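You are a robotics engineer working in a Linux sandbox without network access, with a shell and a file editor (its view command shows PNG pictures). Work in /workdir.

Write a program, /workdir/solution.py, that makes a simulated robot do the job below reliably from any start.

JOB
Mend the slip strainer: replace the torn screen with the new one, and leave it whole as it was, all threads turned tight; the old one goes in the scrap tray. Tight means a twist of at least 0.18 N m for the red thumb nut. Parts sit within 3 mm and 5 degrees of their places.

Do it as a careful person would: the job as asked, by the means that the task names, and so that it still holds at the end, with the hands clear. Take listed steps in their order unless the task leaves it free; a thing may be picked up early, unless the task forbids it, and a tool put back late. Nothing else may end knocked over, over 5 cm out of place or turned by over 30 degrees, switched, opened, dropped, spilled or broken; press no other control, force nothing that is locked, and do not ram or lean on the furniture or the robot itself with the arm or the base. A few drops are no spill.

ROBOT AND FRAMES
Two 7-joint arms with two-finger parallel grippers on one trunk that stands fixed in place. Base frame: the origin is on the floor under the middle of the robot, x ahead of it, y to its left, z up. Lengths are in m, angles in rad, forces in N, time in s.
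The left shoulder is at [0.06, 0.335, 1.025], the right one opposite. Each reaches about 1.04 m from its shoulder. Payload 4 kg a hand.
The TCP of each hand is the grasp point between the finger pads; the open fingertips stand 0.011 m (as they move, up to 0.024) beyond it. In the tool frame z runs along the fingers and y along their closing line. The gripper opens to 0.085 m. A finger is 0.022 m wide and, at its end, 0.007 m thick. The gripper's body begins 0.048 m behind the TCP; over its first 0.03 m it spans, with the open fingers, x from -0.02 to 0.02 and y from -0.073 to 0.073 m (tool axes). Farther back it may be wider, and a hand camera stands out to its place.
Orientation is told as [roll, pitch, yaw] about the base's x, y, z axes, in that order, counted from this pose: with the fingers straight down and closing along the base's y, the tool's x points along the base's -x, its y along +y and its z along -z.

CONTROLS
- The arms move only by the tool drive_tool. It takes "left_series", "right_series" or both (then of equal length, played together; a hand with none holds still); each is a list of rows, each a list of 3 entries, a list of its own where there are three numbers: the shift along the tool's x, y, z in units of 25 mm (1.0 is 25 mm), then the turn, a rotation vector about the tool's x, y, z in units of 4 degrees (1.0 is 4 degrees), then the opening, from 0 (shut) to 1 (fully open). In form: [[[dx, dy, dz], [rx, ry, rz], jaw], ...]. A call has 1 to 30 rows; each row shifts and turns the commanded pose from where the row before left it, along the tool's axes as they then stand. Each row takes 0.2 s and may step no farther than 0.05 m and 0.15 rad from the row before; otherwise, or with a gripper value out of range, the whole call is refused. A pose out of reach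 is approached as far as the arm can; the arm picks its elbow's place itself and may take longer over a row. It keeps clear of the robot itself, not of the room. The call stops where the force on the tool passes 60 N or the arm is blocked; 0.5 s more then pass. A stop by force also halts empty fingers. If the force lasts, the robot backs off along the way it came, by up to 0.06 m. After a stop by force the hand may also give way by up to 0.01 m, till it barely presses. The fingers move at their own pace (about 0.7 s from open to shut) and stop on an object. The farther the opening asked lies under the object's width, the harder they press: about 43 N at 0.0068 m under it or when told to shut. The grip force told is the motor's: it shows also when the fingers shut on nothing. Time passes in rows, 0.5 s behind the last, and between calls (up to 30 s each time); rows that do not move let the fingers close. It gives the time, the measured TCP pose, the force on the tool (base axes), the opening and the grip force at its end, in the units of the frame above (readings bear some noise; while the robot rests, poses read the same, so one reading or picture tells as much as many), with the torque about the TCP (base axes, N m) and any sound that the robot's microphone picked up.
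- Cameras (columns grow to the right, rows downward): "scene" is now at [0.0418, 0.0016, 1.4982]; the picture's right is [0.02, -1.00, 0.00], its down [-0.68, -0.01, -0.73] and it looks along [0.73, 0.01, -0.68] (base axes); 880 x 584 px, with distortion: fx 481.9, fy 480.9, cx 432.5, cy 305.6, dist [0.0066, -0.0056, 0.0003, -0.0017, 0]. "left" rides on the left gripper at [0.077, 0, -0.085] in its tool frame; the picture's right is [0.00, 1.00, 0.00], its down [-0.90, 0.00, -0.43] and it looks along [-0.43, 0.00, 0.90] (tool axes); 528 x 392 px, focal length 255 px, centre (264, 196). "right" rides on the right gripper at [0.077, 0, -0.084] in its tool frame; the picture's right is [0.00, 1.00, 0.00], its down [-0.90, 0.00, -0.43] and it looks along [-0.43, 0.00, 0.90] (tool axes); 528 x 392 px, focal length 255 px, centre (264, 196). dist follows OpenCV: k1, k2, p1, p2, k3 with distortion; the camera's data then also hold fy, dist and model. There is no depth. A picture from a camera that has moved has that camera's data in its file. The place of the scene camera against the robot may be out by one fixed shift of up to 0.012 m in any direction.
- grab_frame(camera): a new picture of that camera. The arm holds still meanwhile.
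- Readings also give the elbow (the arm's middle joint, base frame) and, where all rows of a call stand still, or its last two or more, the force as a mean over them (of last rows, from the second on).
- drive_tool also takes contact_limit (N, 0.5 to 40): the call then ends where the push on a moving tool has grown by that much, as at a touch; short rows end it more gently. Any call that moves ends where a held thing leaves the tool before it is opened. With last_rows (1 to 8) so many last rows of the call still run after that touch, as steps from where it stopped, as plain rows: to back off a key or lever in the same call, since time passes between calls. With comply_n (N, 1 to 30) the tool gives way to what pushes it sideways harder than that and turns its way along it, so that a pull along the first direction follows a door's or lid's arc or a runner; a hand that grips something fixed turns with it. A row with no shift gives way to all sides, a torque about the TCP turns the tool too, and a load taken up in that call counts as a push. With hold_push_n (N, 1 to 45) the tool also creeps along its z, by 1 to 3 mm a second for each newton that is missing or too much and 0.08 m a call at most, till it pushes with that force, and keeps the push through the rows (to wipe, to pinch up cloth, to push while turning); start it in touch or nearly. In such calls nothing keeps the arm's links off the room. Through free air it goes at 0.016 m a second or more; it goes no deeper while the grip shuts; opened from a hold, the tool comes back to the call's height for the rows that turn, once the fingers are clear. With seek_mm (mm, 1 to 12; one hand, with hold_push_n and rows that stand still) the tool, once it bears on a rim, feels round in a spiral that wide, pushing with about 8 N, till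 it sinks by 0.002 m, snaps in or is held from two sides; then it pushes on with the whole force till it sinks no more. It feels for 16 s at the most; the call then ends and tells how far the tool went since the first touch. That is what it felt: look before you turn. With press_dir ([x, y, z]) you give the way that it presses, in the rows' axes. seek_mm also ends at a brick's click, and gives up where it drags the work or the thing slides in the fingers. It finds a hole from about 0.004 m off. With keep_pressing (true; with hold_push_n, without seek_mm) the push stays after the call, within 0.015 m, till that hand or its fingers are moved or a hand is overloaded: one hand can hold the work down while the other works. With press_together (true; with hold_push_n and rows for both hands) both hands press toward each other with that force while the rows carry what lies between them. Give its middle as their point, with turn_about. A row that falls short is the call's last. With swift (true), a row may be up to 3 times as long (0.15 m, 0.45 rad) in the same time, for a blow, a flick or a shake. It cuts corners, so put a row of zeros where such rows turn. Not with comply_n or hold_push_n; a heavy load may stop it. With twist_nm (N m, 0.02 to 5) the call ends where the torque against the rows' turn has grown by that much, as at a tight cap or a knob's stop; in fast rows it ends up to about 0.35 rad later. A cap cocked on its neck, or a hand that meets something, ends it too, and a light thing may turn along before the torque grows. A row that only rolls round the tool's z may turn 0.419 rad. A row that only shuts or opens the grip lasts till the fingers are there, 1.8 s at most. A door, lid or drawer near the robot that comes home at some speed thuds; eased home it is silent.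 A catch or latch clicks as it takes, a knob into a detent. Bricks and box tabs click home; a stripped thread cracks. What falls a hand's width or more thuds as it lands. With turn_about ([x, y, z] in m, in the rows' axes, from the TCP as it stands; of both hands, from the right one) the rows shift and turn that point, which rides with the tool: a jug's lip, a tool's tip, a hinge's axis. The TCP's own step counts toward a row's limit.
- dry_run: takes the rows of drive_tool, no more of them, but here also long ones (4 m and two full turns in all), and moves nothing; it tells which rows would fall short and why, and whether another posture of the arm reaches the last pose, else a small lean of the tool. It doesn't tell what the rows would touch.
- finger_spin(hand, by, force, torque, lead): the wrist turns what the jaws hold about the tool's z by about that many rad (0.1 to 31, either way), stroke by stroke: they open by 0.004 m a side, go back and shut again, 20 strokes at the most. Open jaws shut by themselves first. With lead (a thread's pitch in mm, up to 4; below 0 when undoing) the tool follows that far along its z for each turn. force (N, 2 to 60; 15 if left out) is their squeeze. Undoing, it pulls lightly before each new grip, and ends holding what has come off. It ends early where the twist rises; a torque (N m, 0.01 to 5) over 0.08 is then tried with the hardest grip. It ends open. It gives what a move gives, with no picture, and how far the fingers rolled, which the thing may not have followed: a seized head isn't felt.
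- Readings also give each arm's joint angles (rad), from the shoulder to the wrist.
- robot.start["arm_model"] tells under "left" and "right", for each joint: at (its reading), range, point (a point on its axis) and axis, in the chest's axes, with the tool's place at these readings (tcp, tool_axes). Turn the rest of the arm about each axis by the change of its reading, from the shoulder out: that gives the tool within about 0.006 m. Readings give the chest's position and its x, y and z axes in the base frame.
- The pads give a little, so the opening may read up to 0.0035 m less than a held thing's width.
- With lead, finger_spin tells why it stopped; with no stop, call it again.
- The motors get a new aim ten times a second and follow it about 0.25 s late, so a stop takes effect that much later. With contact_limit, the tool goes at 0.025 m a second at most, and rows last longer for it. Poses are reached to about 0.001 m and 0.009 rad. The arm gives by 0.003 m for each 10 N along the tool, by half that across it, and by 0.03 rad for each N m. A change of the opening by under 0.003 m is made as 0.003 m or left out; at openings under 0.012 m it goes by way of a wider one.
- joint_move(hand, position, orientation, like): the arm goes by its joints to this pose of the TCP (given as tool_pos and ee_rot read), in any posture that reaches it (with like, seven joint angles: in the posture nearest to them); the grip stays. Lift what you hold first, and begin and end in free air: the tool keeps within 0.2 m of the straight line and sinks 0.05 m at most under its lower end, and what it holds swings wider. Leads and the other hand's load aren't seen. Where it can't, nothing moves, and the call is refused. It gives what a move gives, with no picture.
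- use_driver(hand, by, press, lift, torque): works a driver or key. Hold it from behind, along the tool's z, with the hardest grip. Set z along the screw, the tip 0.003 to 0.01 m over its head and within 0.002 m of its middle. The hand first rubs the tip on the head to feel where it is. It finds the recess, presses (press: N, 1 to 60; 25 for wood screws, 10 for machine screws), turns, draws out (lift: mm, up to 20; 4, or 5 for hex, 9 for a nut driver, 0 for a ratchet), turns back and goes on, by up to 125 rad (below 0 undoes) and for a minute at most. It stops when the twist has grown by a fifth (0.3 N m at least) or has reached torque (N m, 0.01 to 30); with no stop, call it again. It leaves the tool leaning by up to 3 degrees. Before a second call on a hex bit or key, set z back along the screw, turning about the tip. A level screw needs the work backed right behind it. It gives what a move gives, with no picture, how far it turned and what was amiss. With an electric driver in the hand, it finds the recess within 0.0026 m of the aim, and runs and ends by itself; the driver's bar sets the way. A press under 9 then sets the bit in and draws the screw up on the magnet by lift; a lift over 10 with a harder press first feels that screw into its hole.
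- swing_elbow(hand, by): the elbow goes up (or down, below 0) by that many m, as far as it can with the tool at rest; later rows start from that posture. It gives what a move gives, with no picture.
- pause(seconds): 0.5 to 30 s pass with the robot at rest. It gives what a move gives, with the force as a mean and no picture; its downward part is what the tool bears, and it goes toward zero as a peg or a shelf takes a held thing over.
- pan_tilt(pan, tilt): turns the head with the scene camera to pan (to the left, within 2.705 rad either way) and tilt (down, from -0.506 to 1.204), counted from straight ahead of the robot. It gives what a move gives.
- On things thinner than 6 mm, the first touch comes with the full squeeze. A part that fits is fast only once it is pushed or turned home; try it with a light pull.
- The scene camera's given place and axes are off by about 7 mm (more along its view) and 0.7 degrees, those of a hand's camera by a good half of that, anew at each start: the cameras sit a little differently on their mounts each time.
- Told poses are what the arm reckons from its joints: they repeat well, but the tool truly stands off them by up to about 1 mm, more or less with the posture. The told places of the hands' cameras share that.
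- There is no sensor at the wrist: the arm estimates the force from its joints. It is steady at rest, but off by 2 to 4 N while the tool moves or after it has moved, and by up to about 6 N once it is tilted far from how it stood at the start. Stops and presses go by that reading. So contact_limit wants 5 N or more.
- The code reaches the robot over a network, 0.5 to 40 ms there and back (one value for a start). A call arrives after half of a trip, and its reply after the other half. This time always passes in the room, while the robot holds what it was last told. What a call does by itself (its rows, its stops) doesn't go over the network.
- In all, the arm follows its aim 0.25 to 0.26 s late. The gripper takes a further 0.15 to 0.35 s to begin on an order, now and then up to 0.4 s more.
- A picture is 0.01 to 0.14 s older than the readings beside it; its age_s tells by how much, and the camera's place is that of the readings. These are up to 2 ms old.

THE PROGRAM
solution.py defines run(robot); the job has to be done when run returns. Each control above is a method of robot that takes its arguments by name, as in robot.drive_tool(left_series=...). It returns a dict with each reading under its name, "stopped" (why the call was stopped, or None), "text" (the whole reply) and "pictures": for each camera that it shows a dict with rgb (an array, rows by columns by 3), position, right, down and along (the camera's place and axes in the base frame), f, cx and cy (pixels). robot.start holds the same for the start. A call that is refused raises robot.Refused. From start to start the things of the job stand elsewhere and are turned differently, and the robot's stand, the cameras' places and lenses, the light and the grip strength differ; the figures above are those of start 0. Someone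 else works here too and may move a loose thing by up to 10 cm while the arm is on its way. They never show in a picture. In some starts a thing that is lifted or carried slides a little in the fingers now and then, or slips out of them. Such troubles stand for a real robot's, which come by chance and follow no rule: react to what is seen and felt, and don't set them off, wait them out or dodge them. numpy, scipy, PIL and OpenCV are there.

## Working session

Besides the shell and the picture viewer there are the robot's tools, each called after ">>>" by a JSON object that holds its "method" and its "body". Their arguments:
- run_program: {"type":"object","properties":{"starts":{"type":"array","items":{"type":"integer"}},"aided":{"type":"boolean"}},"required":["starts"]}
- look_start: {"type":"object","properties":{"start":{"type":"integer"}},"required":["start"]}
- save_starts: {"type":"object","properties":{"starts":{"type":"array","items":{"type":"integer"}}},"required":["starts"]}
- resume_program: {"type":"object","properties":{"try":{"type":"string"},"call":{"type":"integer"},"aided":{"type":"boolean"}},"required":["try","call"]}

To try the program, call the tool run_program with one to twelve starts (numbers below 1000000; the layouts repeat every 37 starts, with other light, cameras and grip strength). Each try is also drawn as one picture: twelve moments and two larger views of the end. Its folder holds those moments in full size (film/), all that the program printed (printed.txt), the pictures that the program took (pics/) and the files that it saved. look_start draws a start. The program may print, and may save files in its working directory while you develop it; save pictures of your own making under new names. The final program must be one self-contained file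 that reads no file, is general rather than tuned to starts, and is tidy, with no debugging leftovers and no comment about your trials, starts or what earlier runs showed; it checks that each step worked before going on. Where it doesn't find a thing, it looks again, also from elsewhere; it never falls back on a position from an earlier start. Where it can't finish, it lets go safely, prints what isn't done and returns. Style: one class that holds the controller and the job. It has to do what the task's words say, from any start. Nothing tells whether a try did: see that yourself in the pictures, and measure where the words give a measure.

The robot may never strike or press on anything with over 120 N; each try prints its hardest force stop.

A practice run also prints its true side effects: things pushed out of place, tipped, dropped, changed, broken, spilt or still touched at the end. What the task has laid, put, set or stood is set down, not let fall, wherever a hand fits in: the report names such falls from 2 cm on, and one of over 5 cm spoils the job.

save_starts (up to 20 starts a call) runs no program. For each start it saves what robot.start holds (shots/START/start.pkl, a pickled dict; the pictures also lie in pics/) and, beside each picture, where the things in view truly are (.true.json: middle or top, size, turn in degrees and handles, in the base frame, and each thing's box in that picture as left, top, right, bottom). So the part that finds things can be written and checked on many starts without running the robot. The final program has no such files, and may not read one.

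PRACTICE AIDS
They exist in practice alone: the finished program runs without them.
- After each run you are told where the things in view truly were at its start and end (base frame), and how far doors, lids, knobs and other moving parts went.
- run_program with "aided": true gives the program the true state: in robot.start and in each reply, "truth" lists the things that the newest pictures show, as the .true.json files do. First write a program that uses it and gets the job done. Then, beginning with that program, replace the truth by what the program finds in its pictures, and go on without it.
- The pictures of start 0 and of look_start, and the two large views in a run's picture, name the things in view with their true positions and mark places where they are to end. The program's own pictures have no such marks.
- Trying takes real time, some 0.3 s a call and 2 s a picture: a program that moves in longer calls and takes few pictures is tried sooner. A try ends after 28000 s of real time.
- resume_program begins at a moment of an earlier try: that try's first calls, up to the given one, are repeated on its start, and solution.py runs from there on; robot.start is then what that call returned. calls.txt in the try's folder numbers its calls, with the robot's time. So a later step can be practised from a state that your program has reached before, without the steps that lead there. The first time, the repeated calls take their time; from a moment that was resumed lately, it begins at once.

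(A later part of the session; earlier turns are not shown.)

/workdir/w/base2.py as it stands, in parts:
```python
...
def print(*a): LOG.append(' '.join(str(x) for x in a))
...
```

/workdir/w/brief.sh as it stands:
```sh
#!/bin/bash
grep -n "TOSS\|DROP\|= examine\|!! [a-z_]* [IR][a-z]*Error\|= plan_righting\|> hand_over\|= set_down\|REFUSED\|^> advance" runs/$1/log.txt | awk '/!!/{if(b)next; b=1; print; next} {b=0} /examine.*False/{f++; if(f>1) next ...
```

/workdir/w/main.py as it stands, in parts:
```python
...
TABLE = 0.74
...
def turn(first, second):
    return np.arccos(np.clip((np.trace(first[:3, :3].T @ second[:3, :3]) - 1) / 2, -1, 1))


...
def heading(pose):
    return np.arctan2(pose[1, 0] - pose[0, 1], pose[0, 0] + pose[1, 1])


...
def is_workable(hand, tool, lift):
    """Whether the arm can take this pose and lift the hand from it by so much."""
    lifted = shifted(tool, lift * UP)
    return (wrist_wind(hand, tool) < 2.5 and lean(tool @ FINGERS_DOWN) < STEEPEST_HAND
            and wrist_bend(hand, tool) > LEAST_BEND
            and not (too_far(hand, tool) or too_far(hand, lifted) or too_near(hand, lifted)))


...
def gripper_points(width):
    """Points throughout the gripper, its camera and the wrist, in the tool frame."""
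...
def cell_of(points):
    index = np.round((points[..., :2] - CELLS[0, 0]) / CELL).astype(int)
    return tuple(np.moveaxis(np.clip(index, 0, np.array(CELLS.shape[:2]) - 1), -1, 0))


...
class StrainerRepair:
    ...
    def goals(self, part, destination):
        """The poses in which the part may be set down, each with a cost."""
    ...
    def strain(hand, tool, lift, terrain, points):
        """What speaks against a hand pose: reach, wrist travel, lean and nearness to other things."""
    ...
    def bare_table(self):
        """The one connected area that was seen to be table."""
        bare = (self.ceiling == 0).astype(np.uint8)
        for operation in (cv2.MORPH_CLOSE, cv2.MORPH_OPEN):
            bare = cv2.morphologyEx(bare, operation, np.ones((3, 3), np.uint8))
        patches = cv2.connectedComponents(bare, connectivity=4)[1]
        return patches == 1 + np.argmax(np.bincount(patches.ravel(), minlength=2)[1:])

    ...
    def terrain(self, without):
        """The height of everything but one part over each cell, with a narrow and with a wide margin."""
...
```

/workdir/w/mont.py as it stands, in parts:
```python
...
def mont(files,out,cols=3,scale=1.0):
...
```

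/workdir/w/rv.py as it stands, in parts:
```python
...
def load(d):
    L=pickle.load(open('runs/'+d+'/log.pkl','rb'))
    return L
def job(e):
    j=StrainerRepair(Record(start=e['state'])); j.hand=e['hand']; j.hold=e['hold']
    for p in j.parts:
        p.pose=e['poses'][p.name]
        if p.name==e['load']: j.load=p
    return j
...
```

```bash
cd /workdir; for s in 1075 1078 1080 1081 1083 1084; do echo == $s; w/brief.sh 030_start$s | tail -n +7 | grep -v "^> adv" | awk '/examine.*True/{e++; if(e%2==1) next} {print}' | head -22; done; awk '/> hand_over/{f=1} f{print; n++} n>50{exit}' runs/030_start1084/log.txt | grep -v "\. fit" | cut -c1-170
```

```text
== 1075
332:TOSS brush bridge [0.6753 0.2743 0.8934 y99 l53.7]
361: = examine brush bridge True [0.6957 0.2432 0.7960 y-51 l0.0] ERR [0.7, 0.2, 0.0] yaw 0.1 tilt 0 
398:TOSS brush bridge [0.6759 0.2744 0.8551 y-80 l55.6]
424: = examine brush bridge True [0.6925 0.2192 0.8013 y116 l10.1] ERR [-0.4, -0.3, -0.5] yaw 0.1 tilt 10 
425:> advance brush bridge table
481: = set_down True 
523:TOSS brush bridge [0.6756 0.2751 0.8995 y100 l51.5]
550: = examine brush bridge True [0.6870 0.2331 0.8004 y-72 l6.7] ERR [-0.3, -0.6, -0.5] yaw -0.4 tilt 6 
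551:> advance brush bridge table
609: = set_down True 
651:TOSS brush bridge [0.6602 0.2701 0.8982 y-79 l60.4]
679: = examine brush bridge True [0.6705 0.2634 0.8037 y-74 l47.2] ERR [0.2, -0.2, 0.5] yaw -10.3 tilt 48 
680:> advance brush bridge table
684: = plan_righting right lean 1.25 
742: = set_down False 
745: > hand_over brush bridge
766: = set_down False 
768: > hand_over brush bridge
798: !! hand_over  the left hand met something on its way down
801:> advance brush bridge table
810: > hand_over brush bridge
877: = set_down True 
== 1078
341:TOSS brush bridge [0.6607 0.1848 0.9213 y-85 l49.2]
372: = examine brush bridge True [0.7038 0.1652 0.7960 y-87 l0.0] ERR [-0.2, -0.8, 0.0] yaw -0.4 tilt 0 
409:TOSS brush bridge [0.6628 0.1825 0.9178 y-86 l45.2]
424: = examine brush bridge False [0.6628 0.1825 0.9178 y-86 l45.2] ERR [-155.4, 97.6, 138.3] yaw 64.2 tilt 117 
487: = examine brush bridge True [0.8299 0.0642 0.7614 y30 l117.4] ERR [-0.7, -0.2, -0.7] yaw 0.1 tilt 117 
488:> advance brush bridge table
492: = plan_righting right lean 1.57 
527: > hand_over brush bridge
593: = set_down True 
635:TOSS brush bridge [0.6623 0.1813 0.8903 y96 l52.2]
662: = examine brush bridge True [0.7865 0.1059 0.7827 y71 l90.8] ERR [-0.4, -1.0, -0.1] yaw 17.9 tilt 90 
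663:> advance brush bridge table
667: = plan_righting left lean 1.84 
695: > hand_over brush bridge
764: = set_down True 
806:TOSS brush bridge [0.6044 -0.3303 0.8528 y-106 l52.3]
833: = examine brush bridge True [0.6101 -0.2980 0.8058 y-107 l27.8] ERR [-0.7, 0.3, -0.5] yaw -3.9 tilt 28 
834:> advance brush bridge table
891: = set_down True 
== 1080
349:TOSS brush bridge [0.6765 0.3675 1.0589 y-71 l45.7]
382: = examine brush bridge True [0.7388 0.2918 0.7960 y-81 l0.0] ERR [-0.2, 0.8, 0.0] yaw -0.3 tilt 0 
425:TOSS brush bridge [0.5640 0.3145 1.0212 y-71 l61.7]
452: = examine brush bridge True [0.6139 0.2058 0.7925 y89 l79.6] ERR [0.0, -0.3, -0.2] yaw 15.4 tilt 80 
453:> advance brush bridge table
457: = plan_righting left lean 1.57 
486: > hand_over brush bridge
527: > hand_over brush bridge
535: > hand_over brush bridge
542: > hand_over brush bridge
549: > hand_over brush bridge
556: > hand_over brush bridge
562: !! place RuntimeError the brush bridge cannot be set down
== 1081
339:TOSS brush bridge [0.6552 0.2237 0.8612 y94 l54.8]
366: = examine brush bridge True [0.7061 0.1761 0.7960 y-65 l0.0] ERR [-0.9, 0.1, 0.0] yaw -0.3 tilt 0 
402:TOSS brush bridge [0.6555 0.2231 0.9867 y-85 l47.3]
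429: = examine brush bridge True [0.6433 0.1898 0.7960 y-82 l0.0] ERR [-0.7, 0.8, 0.0] yaw -0.3 tilt 0 
464:TOSS brush bridge [0.6565 0.2215 0.8755 y-83 l35.9]
491: = examine brush bridge True [0.6953 0.1686 0.7960 y-72 l0.0] ERR [0.3, 0.6, 0.0] yaw 0.1 tilt 0 
526:TOSS brush bridge [0.6561 0.2229 0.9286 y-85 l35.0]
554: = examine brush bridge True [0.6578 0.1877 0.7999 y-87 l6.9] ERR [-0.4, 0.4, -0.0] yaw 0.4 tilt 7 
555:> advance brush bridge table
613: = set_down True 
== 1083
331:TOSS brush bridge [0.6253 -0.0796 0.9176 y-81 l58.2]
359: = examine brush bridge True [0.6352 -0.0324 0.8025 y-104 l13.1] ERR [-0.6, -0.5, -0.1] yaw 0.9 tilt 13 
360:> advance brush bridge table
417: = set_down True 
459:TOSS brush bridge [0.6237 -0.0801 0.9210 y-82 l46.0]
487: = examine brush bridge True [0.6236 -0.1072 0.8077 y-81 l20.2] ERR [-0.3, -0.1, -0.4] yaw 0.1 tilt 20 
488:> advance brush bridge table
546: = set_down True 
589:TOSS brush bridge [0.6248 -0.0805 0.9188 y-81 l48.8]
616: = examine brush bridge True [0.6266 -0.0402 0.8016 y-125 l9.9] ERR [-1.1, 0.3, -0.2] yaw -0.0 tilt 10 
617:> advance brush bridge table
675: = set_down True 
718:TOSS brush bridge [0.6241 -0.0793 0.9293 y-81 l61.4]
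749: = examine brush bridge True [0.6709 -0.0210 0.8026 y-96 l13.6] ERR [-0.4, -0.3, 0.0] yaw 1.3 tilt 14 
750:> advance brush bridge table
809: = set_down True 
== 1084
330:TOSS brush bridge [0.6745 0.2745 0.8521 y100 l53.6]
358: = examine brush bridge True [0.7630 0.2518 0.7616 y94 l117.4] ERR [0.7, 0.9, -0.5] yaw 7.2 tilt 117 
359:> advance brush bridge table
363: = plan_righting left lean 2.30 
393: > hand_over brush bridge
434: > hand_over brush bridge
442: > hand_over brush bridge
449: > hand_over brush bridge
456: > hand_over brush bridge
463: > hand_over brush bridge
469: !! place RuntimeError the brush bridge cannot be set down
    > hand_over brush bridge
      #208 drive_ l8  t 759 [0.7332 0.2494 0.9447] [-0.07  0.25  3.08] F [-1. -0. -3.] w 0.0099 j7 0.09  
      #209 drive_ l5  t 761 [0.7042 0.1987 0.9446] [-0.05  0.2   2.92] F [-1.  1. -2.] w 0.0099 j7 0.17  
      #210 drive_ l15  t 764 [0.7034 0.2007 1.1308] [-0.05  0.2   2.92] F [ 0. -1. -3.] w 0.0099 j7 0.09  
      #211 drive_ l12  t 767 [0.5617 0.0174 1.1313] [-0.    0.    2.28] F [ 0. -2. -3.] w 0.0099 j7 0.38  
      #212 look left (pic 53)
      = watch_load [0.5703 0.0077 1.0603 y40 l131.8] ERR [1.1, 1.2, -0.7] yaw 0.1 tilt 132 hold [ 0.0128 -0.0002  0.0711] (0.3s)
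      #213 drive_ l5  t 769 [0.5613 0.0178 1.1312] [0.   0.   2.66] F [-0. -1. -2.] w 0.0099 j7 0.01  
      #214 drive_ l12  t 772 [0.5895 0.0702 1.1463] [1.11 0.45 2.94] F [ 3. -3.  0.] w 0.0099 j7 0.83  
      #215 drive_ l10  t 774 [0.5896 0.0697 1.1464] [0.   1.16 1.58] F [ 3. -2.  1.] w 0.0099 j7 1.89  
      #216 look left (pic 54)
      = watch_load [0.5899 -0.0014 1.1309 y0 l66.5] ERR [0.8, -0.7, 0.9] yaw 0.0 tilt 65 hold [ 0.014  -0.0001  0.0714] (0.3s)
      #217 drive_ r5  t 776 [ 0.3604 -0.5997  1.0407] [ 0.  -0.  -1.5] F [-1.  0.  1.] w 0.0483 j7 2.36  
      #218 drive_ r18  t 780 [ 0.3605 -0.5995  1.041 ] [0.   0.   2.43] F [ 0. -1. -0.] w 0.0483 j7 0.09  
      #219 drive_ r25  t 786 [ 0.5907 -0.1118  1.1786] [-1.05 -0.64  2.81] F [-1.  4. -4.] w 0.0483 j7 -0.46  
      #220 drive_ r19  t 790 [ 0.5915 -0.1122  1.178 ] [ 1.17  0.   -0.  ] F [-1.  3. -4.] w 0.0483 j7 -2.85  
      #221 drive_ r13 {'contact_limit': 8} t 793 [ 0.5895 -0.0553  1.1546] [1.16 0.   0.  ] F [-1.  2. -3.] w 0.0483 j7 -2.83  
      #222 drive_ r3  t 794 [ 0.5896 -0.0567  1.1546] [1.16 0.   0.01] F [-1.  4. -2.] w 0.0483 j7 -2.83  
      #223 drive_ r3  t 795 [ 0.5908 -0.0556  1.1545] [1.17 0.   0.  ] F [-1.  4. -2.] w 0.0483 j7 -2.83  
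      #224 drive_ r12 {'contact_limit': 8} t 798 [ 0.5891 -0.0002  1.1306] [1.16 0.   0.  ] F [-0.  4. -3.] w 0.0483 j7 -2.81  
      #225 drive_ r3  t 799 [ 0.5902 -0.0016  1.1306] [1.17 0.   0.  ] F [-0.  4. -1.] w 0.0483 j7 -2.81  
      #226 drive_ r3  t 801 [ 0.5902 -0.0003  1.1309] [1.16 0.   0.  ] F [-1.  4. -2.] w 0.0483 j7 -2.81  
      #227 drive_ r5  t 803 [ 0.5902 -0.0004  1.1309] [1.16 0.   0.  ] F [-1.  4. -2.] w 0.0277 j7 -2.81  
      #228 drive_ l5  t 805 [0.5897 0.0698 1.1465] [0.   1.16 1.58] F [ 4. -2.  3.] w 0.0475 j7 1.89  
      #229 drive_ l12  t 808 [0.5894 0.1618 1.1859] [0.   1.16 1.58] F [ 3. -6.  3.] w 0.0475 j7 1.84  
      #230 drive_ l15  t 811 [0.5898 0.1614 1.1859] [ 1.15 -0.25 -3.03] F [ 3. -3.  3.] w 0.0475 j7 0.03  
      #231 drive_ l23  t 816 [0.3578 0.6004 1.0407] [-0.   -0.   -2.87] F [ 1. -1. -1.] w 0.0475 j7 0.59  
      #232 drive_ l15  t 820 [0.3579 0.6002 1.0409] [-0.  -0.   1.5] F [ 1. -2.  0.] w 0.0475 j7 2.42  
      #233 drive_ r21  t 825 [ 0.5901 -0.0008  1.1311] [-1.14 -0.3   3.  ] F [-0.  3. -2.] w 0.0277 j7 -0.04  
      #234 drive_ r12  t 828 [ 0.5358 -0.0339  1.1295] [-0.   -0.    2.81] F [-1.  1.  0.] w 0.0277 j7 -0.83  
      #235 drive_ r10  t 830 [ 0.5359 -0.0341  1.1296] [ 0.   -0.   -2.28] F [-2. -0. -1.] w 0.0277 j7 0.30  
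      #236 look right (pic 55)
      = watch_load [0.5366 -0.0332 1.1294 y-130 l0.9] ERR [-1.4, 0.1, 0.4] yaw 0.5 tilt 1 hold [ 0.0012 -0.0001  0.0002] (0.4s)
    = choose_goal table None (0.4s)
    = choose_goal table None (0.4s)
    > hand_over brush bridge
      #237 drive_ r4  t 832 [ 0.5629 -0.0173  1.1296] [-0.    0.   -2.27] F [-1.  1.  0.] w 0.0277 j7 0.31  
      #238 look right (pic 56)
      = watch_load [0.5631 -0.0166 1.1292 y-130 l1.6] ERR [-2.0, -0.2, 0.2] yaw -0.1 tilt 1 hold [ 0.0007 -0.0003  0.0004] (0.4s)
    = choose_goal table None (0.4s)
    = choose_goal table None (0.4s)
    > hand_over brush bridge
      #239 drive_ r3  t 835 [ 0.5632 -0.0166  1.1297] [ 0.    0.   -2.28] F [-2. -1. -0.] w 0.0277 j7 0.30  
```

```bash
cd /workdir; grep -n "choose_goal" -B3 runs/030_start1080/log.txt | grep -E "look|choose" | sed -n 8,14p; cat > w/t37.py <<'EOF'
from t14 import *
ims=[]
for d,k in (('030_start1084',56),('030_start1080',-1)):
    L=load(d); e=L[k]; j=job(e); j.ceiling=pickle.load(open('runs/'+d+'/map.pkl','rb'))['ceiling']; j.mounted=[j.torn]
    b=j.bridge; grasp=np.linalg.inv(j.hold); terrain,points=j.terrain(b),gripper_points(b.opening)
    G=j.goals(b,'table'); print(d,j.hand,len(G),'extra range',G[0][0],G[-1][0])
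    R=[(extra+j.strain(j.hand,g@grasp,b.lift,terrain,points),extra,1.2*turn(g,b.pose),g) for extra,g in G]
    R.sort(key=lambda r:r[0])
    for r in R[:5]: print('  %.1f extra %.1f turn %.1f'%r[:3],r[3][:2,3],'%.0f'%np.degrees(heading(r[3])))
    print('  workable',sum(is_workable(j.hand,g@grasp,b.lift) for _,g in G))
    h=((terrain[0]-TABLE)/0.15*200).clip(0,200)+55*j.bare_table(); im=cv2.cvtColor(h.astype(np.uint8),cv2.COLOR_GRAY2BGR)
    for extra,g in G:
        c=cell_of(g[:3,3]); im[c]=(0,255,0) if is_workable(j.hand,g@grasp,b.lift) else (0,0,255)
    ims.append(cv2.resize(im[::-1,::-1],None,fx=3,fy=3,interpolation=0))
mont(ims,'w/a.png',1)
EOF
python3 w/t37.py
```

```text
533:    = choose_goal table None (0.4s)
534:    = choose_goal table None (0.4s)
541:    = choose_goal table None (0.4s)
548:    = choose_goal table None (0.4s)
555:    = choose_goal table None (0.4s)
030_start1084 right 480 extra range 8.107772825353365 36.35600496242168
  38.0 extra 36.0 turn 0.1 [ 0.69 -0.06] -135
  38.1 extra 8.1 turn 3.0 [0.73 0.28] 15
  38.1 extra 8.1 turn 0.7 [0.73 0.28] -165
  38.2 extra 8.2 turn 2.7 [0.73 0.27] 0
  38.2 extra 8.2 turn 1.0 [0.73 0.27] 180
  workable 9
030_start1080 right 480 extra range 11.138207080039775 38.511606047987385
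  36.2 extra 36.2 turn 0.1 [ 0.55 -0.02] -135
  36.2 extra 36.2 turn 0.4 [ 0.55 -0.02] -150
  37.0 extra 36.9 turn 0.2 [ 0.54 -0.11] -120
  37.1 extra 36.9 turn 1.0 [ 0.54 -0.11] 180
  37.2 extra 36.9 turn 1.3 [ 0.54 -0.11] 165
  workable 78
```

View /workdir/w/a.png

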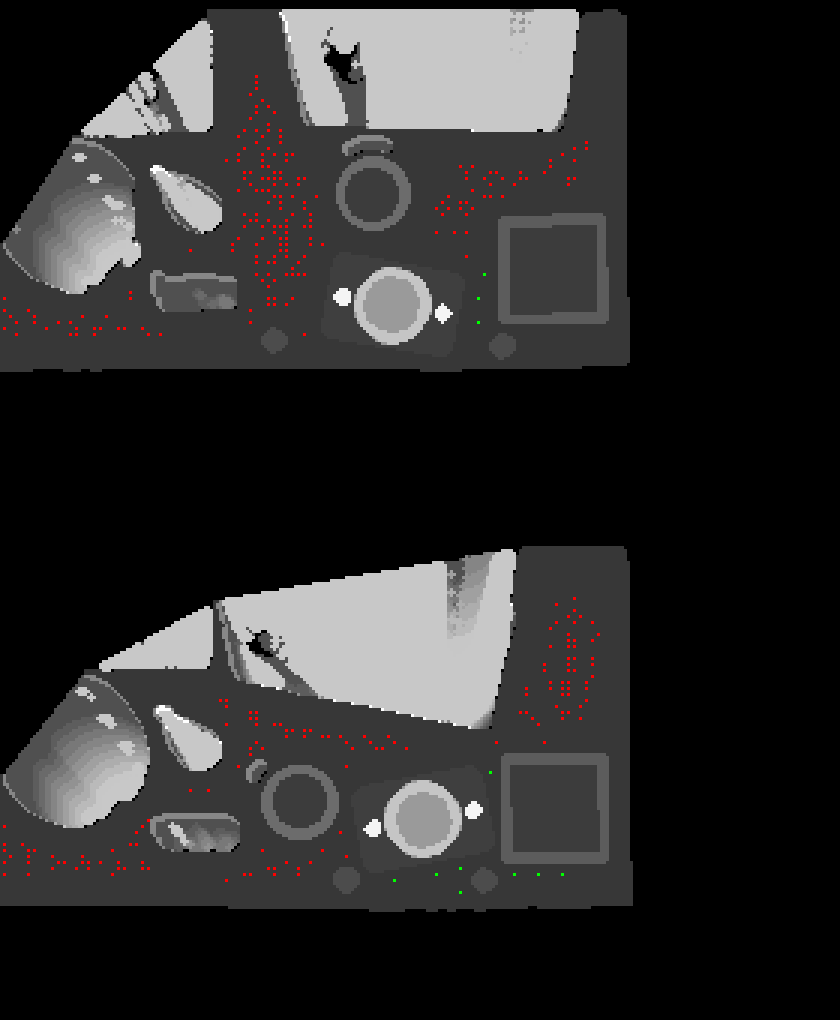

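```bash
cd /workdir; sed -n 680,880p runs/030_start1075/log.txt | grep -v "\. fit" | grep -E "^ *[=>!]|stopped" | cut -c1-190
```

```text
> advance brush bridge table
  > pick brush bridge table
    = plan brush bridge table None (0.5s)
    = plan brush bridge table None (0.5s)
    = plan_righting right lean 1.25 (0.2s)
    > park
    > close_in brush bridge
      = track brush bridge True [0.6706 0.2627 0.8039 y-74 l46.8] ERR [0.3, -0.9, 0.7] yaw -10.5 tilt 48 (0.0s)
      = track brush bridge True [0.6701 0.2627 0.8036 y-75 l47.6] ERR [-0.3, -0.9, 0.5] yaw -10.9 tilt 48 (0.1s)
      = track brush bridge True [0.6703 0.2626 0.8036 y-75 l47.7] ERR [-0.2, -1.0, 0.5] yaw -11.1 tilt 48 (0.1s)
    = close_in True (0.5s)
  > place brush bridge table
    = watch_load [0.6710 0.2621 0.8402 y-76 l49.9] ERR [-1.0, 0.3, 1.6] yaw -12.9 tilt 50 hold [0.0534 0.0003 0.0359] (0.4s)
    = choose_goal table [0.8500 -0.0700 0.8100 y-105 l28.1] (0.5s)
    > set_down brush bridge table
      = watch_load [0.7395 0.1468 0.9592 y-85 l40.9] ERR [0.6, -0.1, -1.2] yaw -7.3 tilt 41 hold [ 0.053  -0.0002  0.0382] (0.4s)
      = watch_load [0.7915 0.0487 0.9186 y-94 l34.8] ERR [0.2, -0.5, -0.7] yaw -3.2 tilt 34 hold [ 0.0532 -0.0001  0.0383] (0.5s)
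      = watch_load [0.8507 -0.0701 0.8932 y-105 l28.2] ERR [-0.2, -0.4, -1.0] yaw -0.1 tilt 28 hold [0.0531 0.     0.0381] (0.5s)
      = watch_load [0.8597 -0.0718 0.8297 y-105 l62.7] ERR [1.8, -0.4, -22.1] yaw -0.5 tilt 28 hold [ 0.0391 -0.0002  0.0632] (0.5s)
    = set_down False (1.9s)
    = choose_goal table None (0.5s)
    = choose_goal table None (0.5s)
    > hand_over brush bridge
      = watch_load [0.5966 0.0226 1.0895 y-41 l73.2] ERR [-0.7, -0.3, -0.9] yaw 0.2 tilt 74 hold [0.0528 0.0001 0.0383] (0.5s)
    = choose_goal table [0.8100 -0.0400 0.8099 y-15 l27.6] (0.5s)
    > set_down brush bridge table
      = watch_load [0.7893 -0.0448 1.1420 y-15 l48.0] ERR [-2.6, -8.5, 8.0] yaw 0.4 tilt 32 hold [0.0517 0.0002 0.0331] (0.5s)
      = watch_load [0.8157 -0.0248 1.0139 y-15 l98.1] ERR [2.9, 6.8, -12.0] yaw 0.2 tilt 32 hold [0.0423 0.0013 0.0696] (0.5s)
    = set_down False (1.0s)
    = choose_goal table None (0.5s)
    > hand_over brush bridge
      = watch_load [0.5921 0.0146 1.0609 y-40 l143.3] ERR [-1.6, -3.3, -13.1] yaw 0.1 tilt 77 hold [0.0431 0.0014 0.0694] (0.4s)
      = watch_load [0.5904 0.0019 1.1275 y-0 l68.0] ERR [1.3, 12.0, -8.1] yaw -0.1 tilt 9 hold [0.0411 0.0015 0.0722] (0.5s)
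      #416 drive_ l13 {'contact_limit': 8} t 1197 [0.5909 0.0198 1.1341] [-1.19  0.    0.  ] F [ 1.  3. -1.] w 0.0473 j7 -2.73 stopped in row 12 (left hand): the force on the tool changed by
      !! hand_over InterruptedError the left hand met something on its way down
    !! place InterruptedError the left hand met something on its way down
  !! advance InterruptedError the left hand met something on its way down
> advance brush bridge table
  > place brush bridge table
    = watch_load [0.5588 -0.0088 1.0948 y-41 l138.5] ERR [-1.7, -4.3, -16.0] yaw 0.1 tilt 81 hold [0.0412 0.002  0.0745] (0.4s)
    = choose_goal table None (0.5s)
    = choose_goal table None (0.5s)
    > hand_over brush bridge
      = watch_load [0.5602 -0.0022 1.1231 y-40 l81.1] ERR [0.5, -0.4, -1.2] yaw -0.3 tilt 81 hold [0.0502 0.0012 0.0464] (0.4s)
      = watch_load [0.5964 0.0203 1.0837 y-41 l81.0] ERR [-0.2, -0.9, -1.7] yaw -0.8 tilt 81 hold [0.0503 0.0009 0.0462] (0.4s)
      = watch_load [0.5889 -0.0011 1.1303 y-0 l39.5] ERR [-0.1, 0.3, -0.3] yaw -0.3 tilt 39 hold [ 0.0498 -0.0001  0.0454] (0.4s)
      = watch_load [0.5356 0.0349 1.1302 y131 l0.6] ERR [-0.3, -0.3, -0.8] yaw 0.5 tilt 0 hold [-0.0006 -0.0001 -0.0005] (0.5s)
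    = choose_goal table [0.7000 0.2800 0.7960 y-165 l0.0] (0.5s)
    > set_down brush bridge table
      = watch_load [0.6476 0.2851 1.1300 y-165 l0.5] ERR [-0.4, 1.0, -1.0] yaw 0.1 tilt 1 hold [-0.0008 -0.0009 -0.    ] (0.5s)
      = watch_load [0.6986 0.2812 0.8201 y-165 l0.2] ERR [-0.4, 0.3, -0.9] yaw 0.2 tilt 1 hold [-0.0007 -0.0006 -0.0002] (0.4s)
      = watch_load [0.7005 0.2803 0.8081 y-165 l0.3] ERR [-0.6, 0.3, 0.1] yaw 0.6 tilt 1 hold [-0.0007 -0.0008 -0.0002] (0.5s)
      #466 drive_ l14 {'contact_limit': 6} t 1314 [0.7019 0.2802 0.796 ] [ 0.   -0.01 -2.88] F [1. 0. 2.] w 0.0275 j7 -0.07 stopped in row 13 (left hand): the force on the tool changed by as
      = watch_load [0.7009 0.2806 0.7963 y-165 l0.3] ERR [-0.1, 0.5, -0.7] yaw 0.1 tilt 1 hold [-0.0009 -0.0007 -0.0003] (0.5s)
    = set_down True (1.9s)
```

```bash
cd /workdir; sed -n 680,880p runs/030_start1075/log.txt | grep -B3 "= watch_load" | grep -v "^--" | grep -v drive | cut -c1-130 | awk '/look/{printf "%s%s ", $4,$5} /fit/{printf "%s/%s%s ", $7,$9,$10} /watch/{print $0}' | sed 's/  */ /g' | head -16; cat runs/027_*/log.txt runs/024_*/log.txt | grep -B2 "= watch_load" | grep -v "^--" | awk '/fit/{n++; name=$3; for(i=1;i<=NF;i++){if($i=="seen")s[n]=$(i+1); if($i=="agr")a[n]=$(i+1)}; none[n]=($NF=="NONE")} /watch/{ if(n==2 && (none[1] || s[2]*a[2]^2>1.2*s[1]*a[1]^2)) {sub(/.*ERR/,""); print name, s[1],a[1],s[2],a[2],none[2], $0}; n=0}' | cut -c1-100 | sort | awk '{c[$1]++; if(c[$1]<22) print}'
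```

```text
(pic100) 0.64/0.98 0.63/0.99 = watch_load [0.6710 0.2621 0.8402 y-76 l49.9] ERR [-1.0, 0.3, 1.6] yaw -12.9 tilt 50 hold [0.0534 0.0003 0.0359] (0.4s)
(pic101) 0.66/0.97 0.63/0.99 = watch_load [0.7395 0.1468 0.9592 y-85 l40.9] ERR [0.6, -0.1, -1.2] yaw -7.3 tilt 41 hold [ 0.053 -0.0002 0.0382] (0.4s)
(pic102) 0.68/0.98 0.68/0.98 = watch_load [0.7915 0.0487 0.9186 y-94 l34.8] ERR [0.2, -0.5, -0.7] yaw -3.2 tilt 34 hold [ 0.0532 -0.0001 0.0383] (0.5s)
(pic103) 0.28/0.79 0.31/0.80 = watch_load [0.8507 -0.0701 0.8932 y-105 l28.2] ERR [-0.2, -0.4, -1.0] yaw -0.1 tilt 28 hold [0.0531 0. 0.0381] (0.5s)
(pic104) 0.27/0.78 0.56/0.79 = watch_load [0.8597 -0.0718 0.8297 y-105 l62.7] ERR [1.8, -0.4, -22.1] yaw -0.5 tilt 28 hold [ 0.0391 -0.0002 0.0632] (0.5
(pic105) 0.61/0.87 0.69/0.97 = watch_load [0.5966 0.0226 1.0895 y-41 l73.2] ERR [-0.7, -0.3, -0.9] yaw 0.2 tilt 74 hold [0.0528 0.0001 0.0383] (0.5s)
(pic106) 0.28/0.69NONE 0.27/0.90 = watch_load [0.7893 -0.0448 1.1420 y-15 l48.0] ERR [-2.6, -8.5, 8.0] yaw 0.4 tilt 32 hold [0.0517 0.0002 0.0331] (0.5s)
(pic107) 0.29/0.89 0.53/0.90 = watch_load [0.8157 -0.0248 1.0139 y-15 l98.1] ERR [2.9, 6.8, -12.0] yaw 0.2 tilt 32 hold [0.0423 0.0013 0.0696] (0.5s)
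(pic108) 0.54/0.88 0.54/0.89 = watch_load [0.5921 0.0146 1.0609 y-40 l143.3] ERR [-1.6, -3.3, -13.1] yaw 0.1 tilt 77 hold [0.0431 0.0014 0.0694] (0.4s)
(pic109) 0.50/0.88 0.51/0.87 = watch_load [0.5904 0.0019 1.1275 y-0 l68.0] ERR [1.3, 12.0, -8.1] yaw -0.1 tilt 9 hold [0.0411 0.0015 0.0722] (0.5s)
(pic110) 0.50/0.86 0.50/0.86 = watch_load [0.5588 -0.0088 1.0948 y-41 l138.5] ERR [-1.7, -4.3, -16.0] yaw 0.1 tilt 81 hold [0.0412 0.002 0.0745] (0.4s)
(pic111) 0.50/0.86 0.73/0.99 = watch_load [0.5602 -0.0022 1.1231 y-40 l81.1] ERR [0.5, -0.4, -1.2] yaw -0.3 tilt 81 hold [0.0502 0.0012 0.0464] (0.4s)
(pic112) 0.72/0.98 0.72/0.97 = watch_load [0.5964 0.0203 1.0837 y-41 l81.0] ERR [-0.2, -0.9, -1.7] yaw -0.8 tilt 81 hold [0.0503 0.0009 0.0462] (0.4s)
(pic113) 0.67/0.97 0.66/0.97 = watch_load [0.5889 -0.0011 1.1303 y-0 l39.5] ERR [-0.1, 0.3, -0.3] yaw -0.3 tilt 39 hold [ 0.0498 -0.0001 0.0454] (0.4s)
(pic114) 0.36/0.88 0.36/0.88 = watch_load [0.5356 0.0349 1.1302 y131 l0.6] ERR [-0.3, -0.3, -0.8] yaw 0.5 tilt 0 hold [-0.0006 -0.0001 -0.0005] (0.5s)
(pic115) 0.35/0.87 0.35/0.86 = watch_load [0.6476 0.2851 1.1300 y-165 l0.5] ERR [-0.4, 1.0, -1.0] yaw 0.1 tilt 1 hold [-0.0008 -0.0009 -0. ] (0.5s)
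brush 0.22 0.70 0.38 0.91 0  [0.3, 0.9, -1.3] yaw 0.1 tilt 1 hold [-0.0002 -0.0004  0.0056] (0.5s)
brush 0.35 0.82 0.51 0.94 0  [0.7, 0.7, -1.0] yaw 0.1 tilt 0 hold [ 0.     -0.0003  0.0103] (0.5s)
first 0.46 0.98 0.60 0.99 0  [0.7, 0.9, -0.9] yaw 0.9 tilt 16 hold [-0.0002 -0.0006  0.021 ] (0.3s)
first 0.49 0.97 0.61 0.99 0  [0.2, 0.2, -1.3] yaw 1.1 tilt 12 hold [-0.001   0.      0.0225] (0.3s)
new 0.07 0.40 0.53 1.00 0  [0.6, -1.0, -1.0] yaw -0.0 tilt 1 hold [-0.0025 -0.0549  0.0232] (0.4s)
new 0.08 0.45 0.49 0.99 0  [1.4, -1.5, -1.4] yaw -0.0 tilt 1 hold [ 0.0003 -0.0555  0.0231] (0.5s)
new 0.08 0.50 0.36 0.99 0  [0.4, 1.1, -1.2] yaw -0.0 tilt 1 hold [-0.0039  0.0545  0.0215] (0.5s)
new 0.10 0.60 0.45 1.00 0  [0.1, 0.6, -1.5] yaw -0.0 tilt 1 hold [-0.0025 -0.0551  0.0234] (0.6s)
new 0.10 0.62 0.39 0.94 0  [0.7, -1.1, -1.2] yaw -0.0 tilt 1 hold [-0.0009 -0.0552  0.0222] (0.6s)
new 0.12 0.59 0.54 1.00 0  [-0.1, -1.4, -1.3] yaw -0.0 tilt 1 hold [-0.0008 -0.0547  0.023 ] (0.6s)
new 0.16 0.71 0.44 0.95 0  [0.5, 0.3, -1.0] yaw -0.0 tilt 1 hold [-0.0024 -0.0552  0.022 ] (0.7s)
new 0.18 0.69 0.50 0.95 0  [0.5, -0.5, 0.2] yaw 0.0 tilt 1 hold [-0.0021 -0.056   0.0209] (0.7s)
new 0.19 0.70 0.53 1.00 0  [0.1, 0.5, -1.9] yaw 0.0 tilt 1 hold [-0.0034 -0.0554  0.0226] (0.3s)
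new 0.19 0.83 0.45 1.00 0  [0.0, -1.0, -0.8] yaw -0.0 tilt 2 hold [-0.0047 -0.0548  0.0211] (0.6s)
new 0.24 0.79 0.30 0.99 0  [-0.4, -0.4, -1.9] yaw -0.0 tilt 1 hold [-0.0034  0.0552  0.0224] (0.6s)
new 0.24 0.81 0.49 0.97 0  [0.7, -0.9, -0.8] yaw -0.0 tilt 1 hold [-0.0028 -0.0548  0.0215] (0.4s)
new 0.25 0.85 0.51 1.00 0  [-0.5, 0.4, -0.5] yaw -0.0 tilt 1 hold [-0.0027  0.0547  0.0212] (0.6s)
second 0.08 0.50 0.50 0.99 0  [0.7, -0.4, 0.0] yaw -0.3 tilt 0 hold [0.0008 0.0001 0.0136] (0.3s)
second 0.29 0.98 0.29 0.98 1  [-0.4, 0.8, -2.1] yaw 0.2 tilt 0 hold [0.0002 0.0005 0.019 ] (0.3s)
second 0.45 0.98 0.63 0.99 0  [1.2, 1.0, -1.9] yaw 3.7 tilt 27 hold [-0.0006 -0.0004  0.0221] (0.2s)
second 0.59 0.99 0.71 0.99 0  [0.4, -0.4, -1.1] yaw -10.7 tilt 0 hold [-0.     -0.0003  0.0177] (0.3
torn 0.28 0.97 0.36 1.00 0  [-1.5, 1.2, -0.8] yaw -0.0 tilt 0 hold [0.0004 0.0548 0.0228] (0.4s)
```

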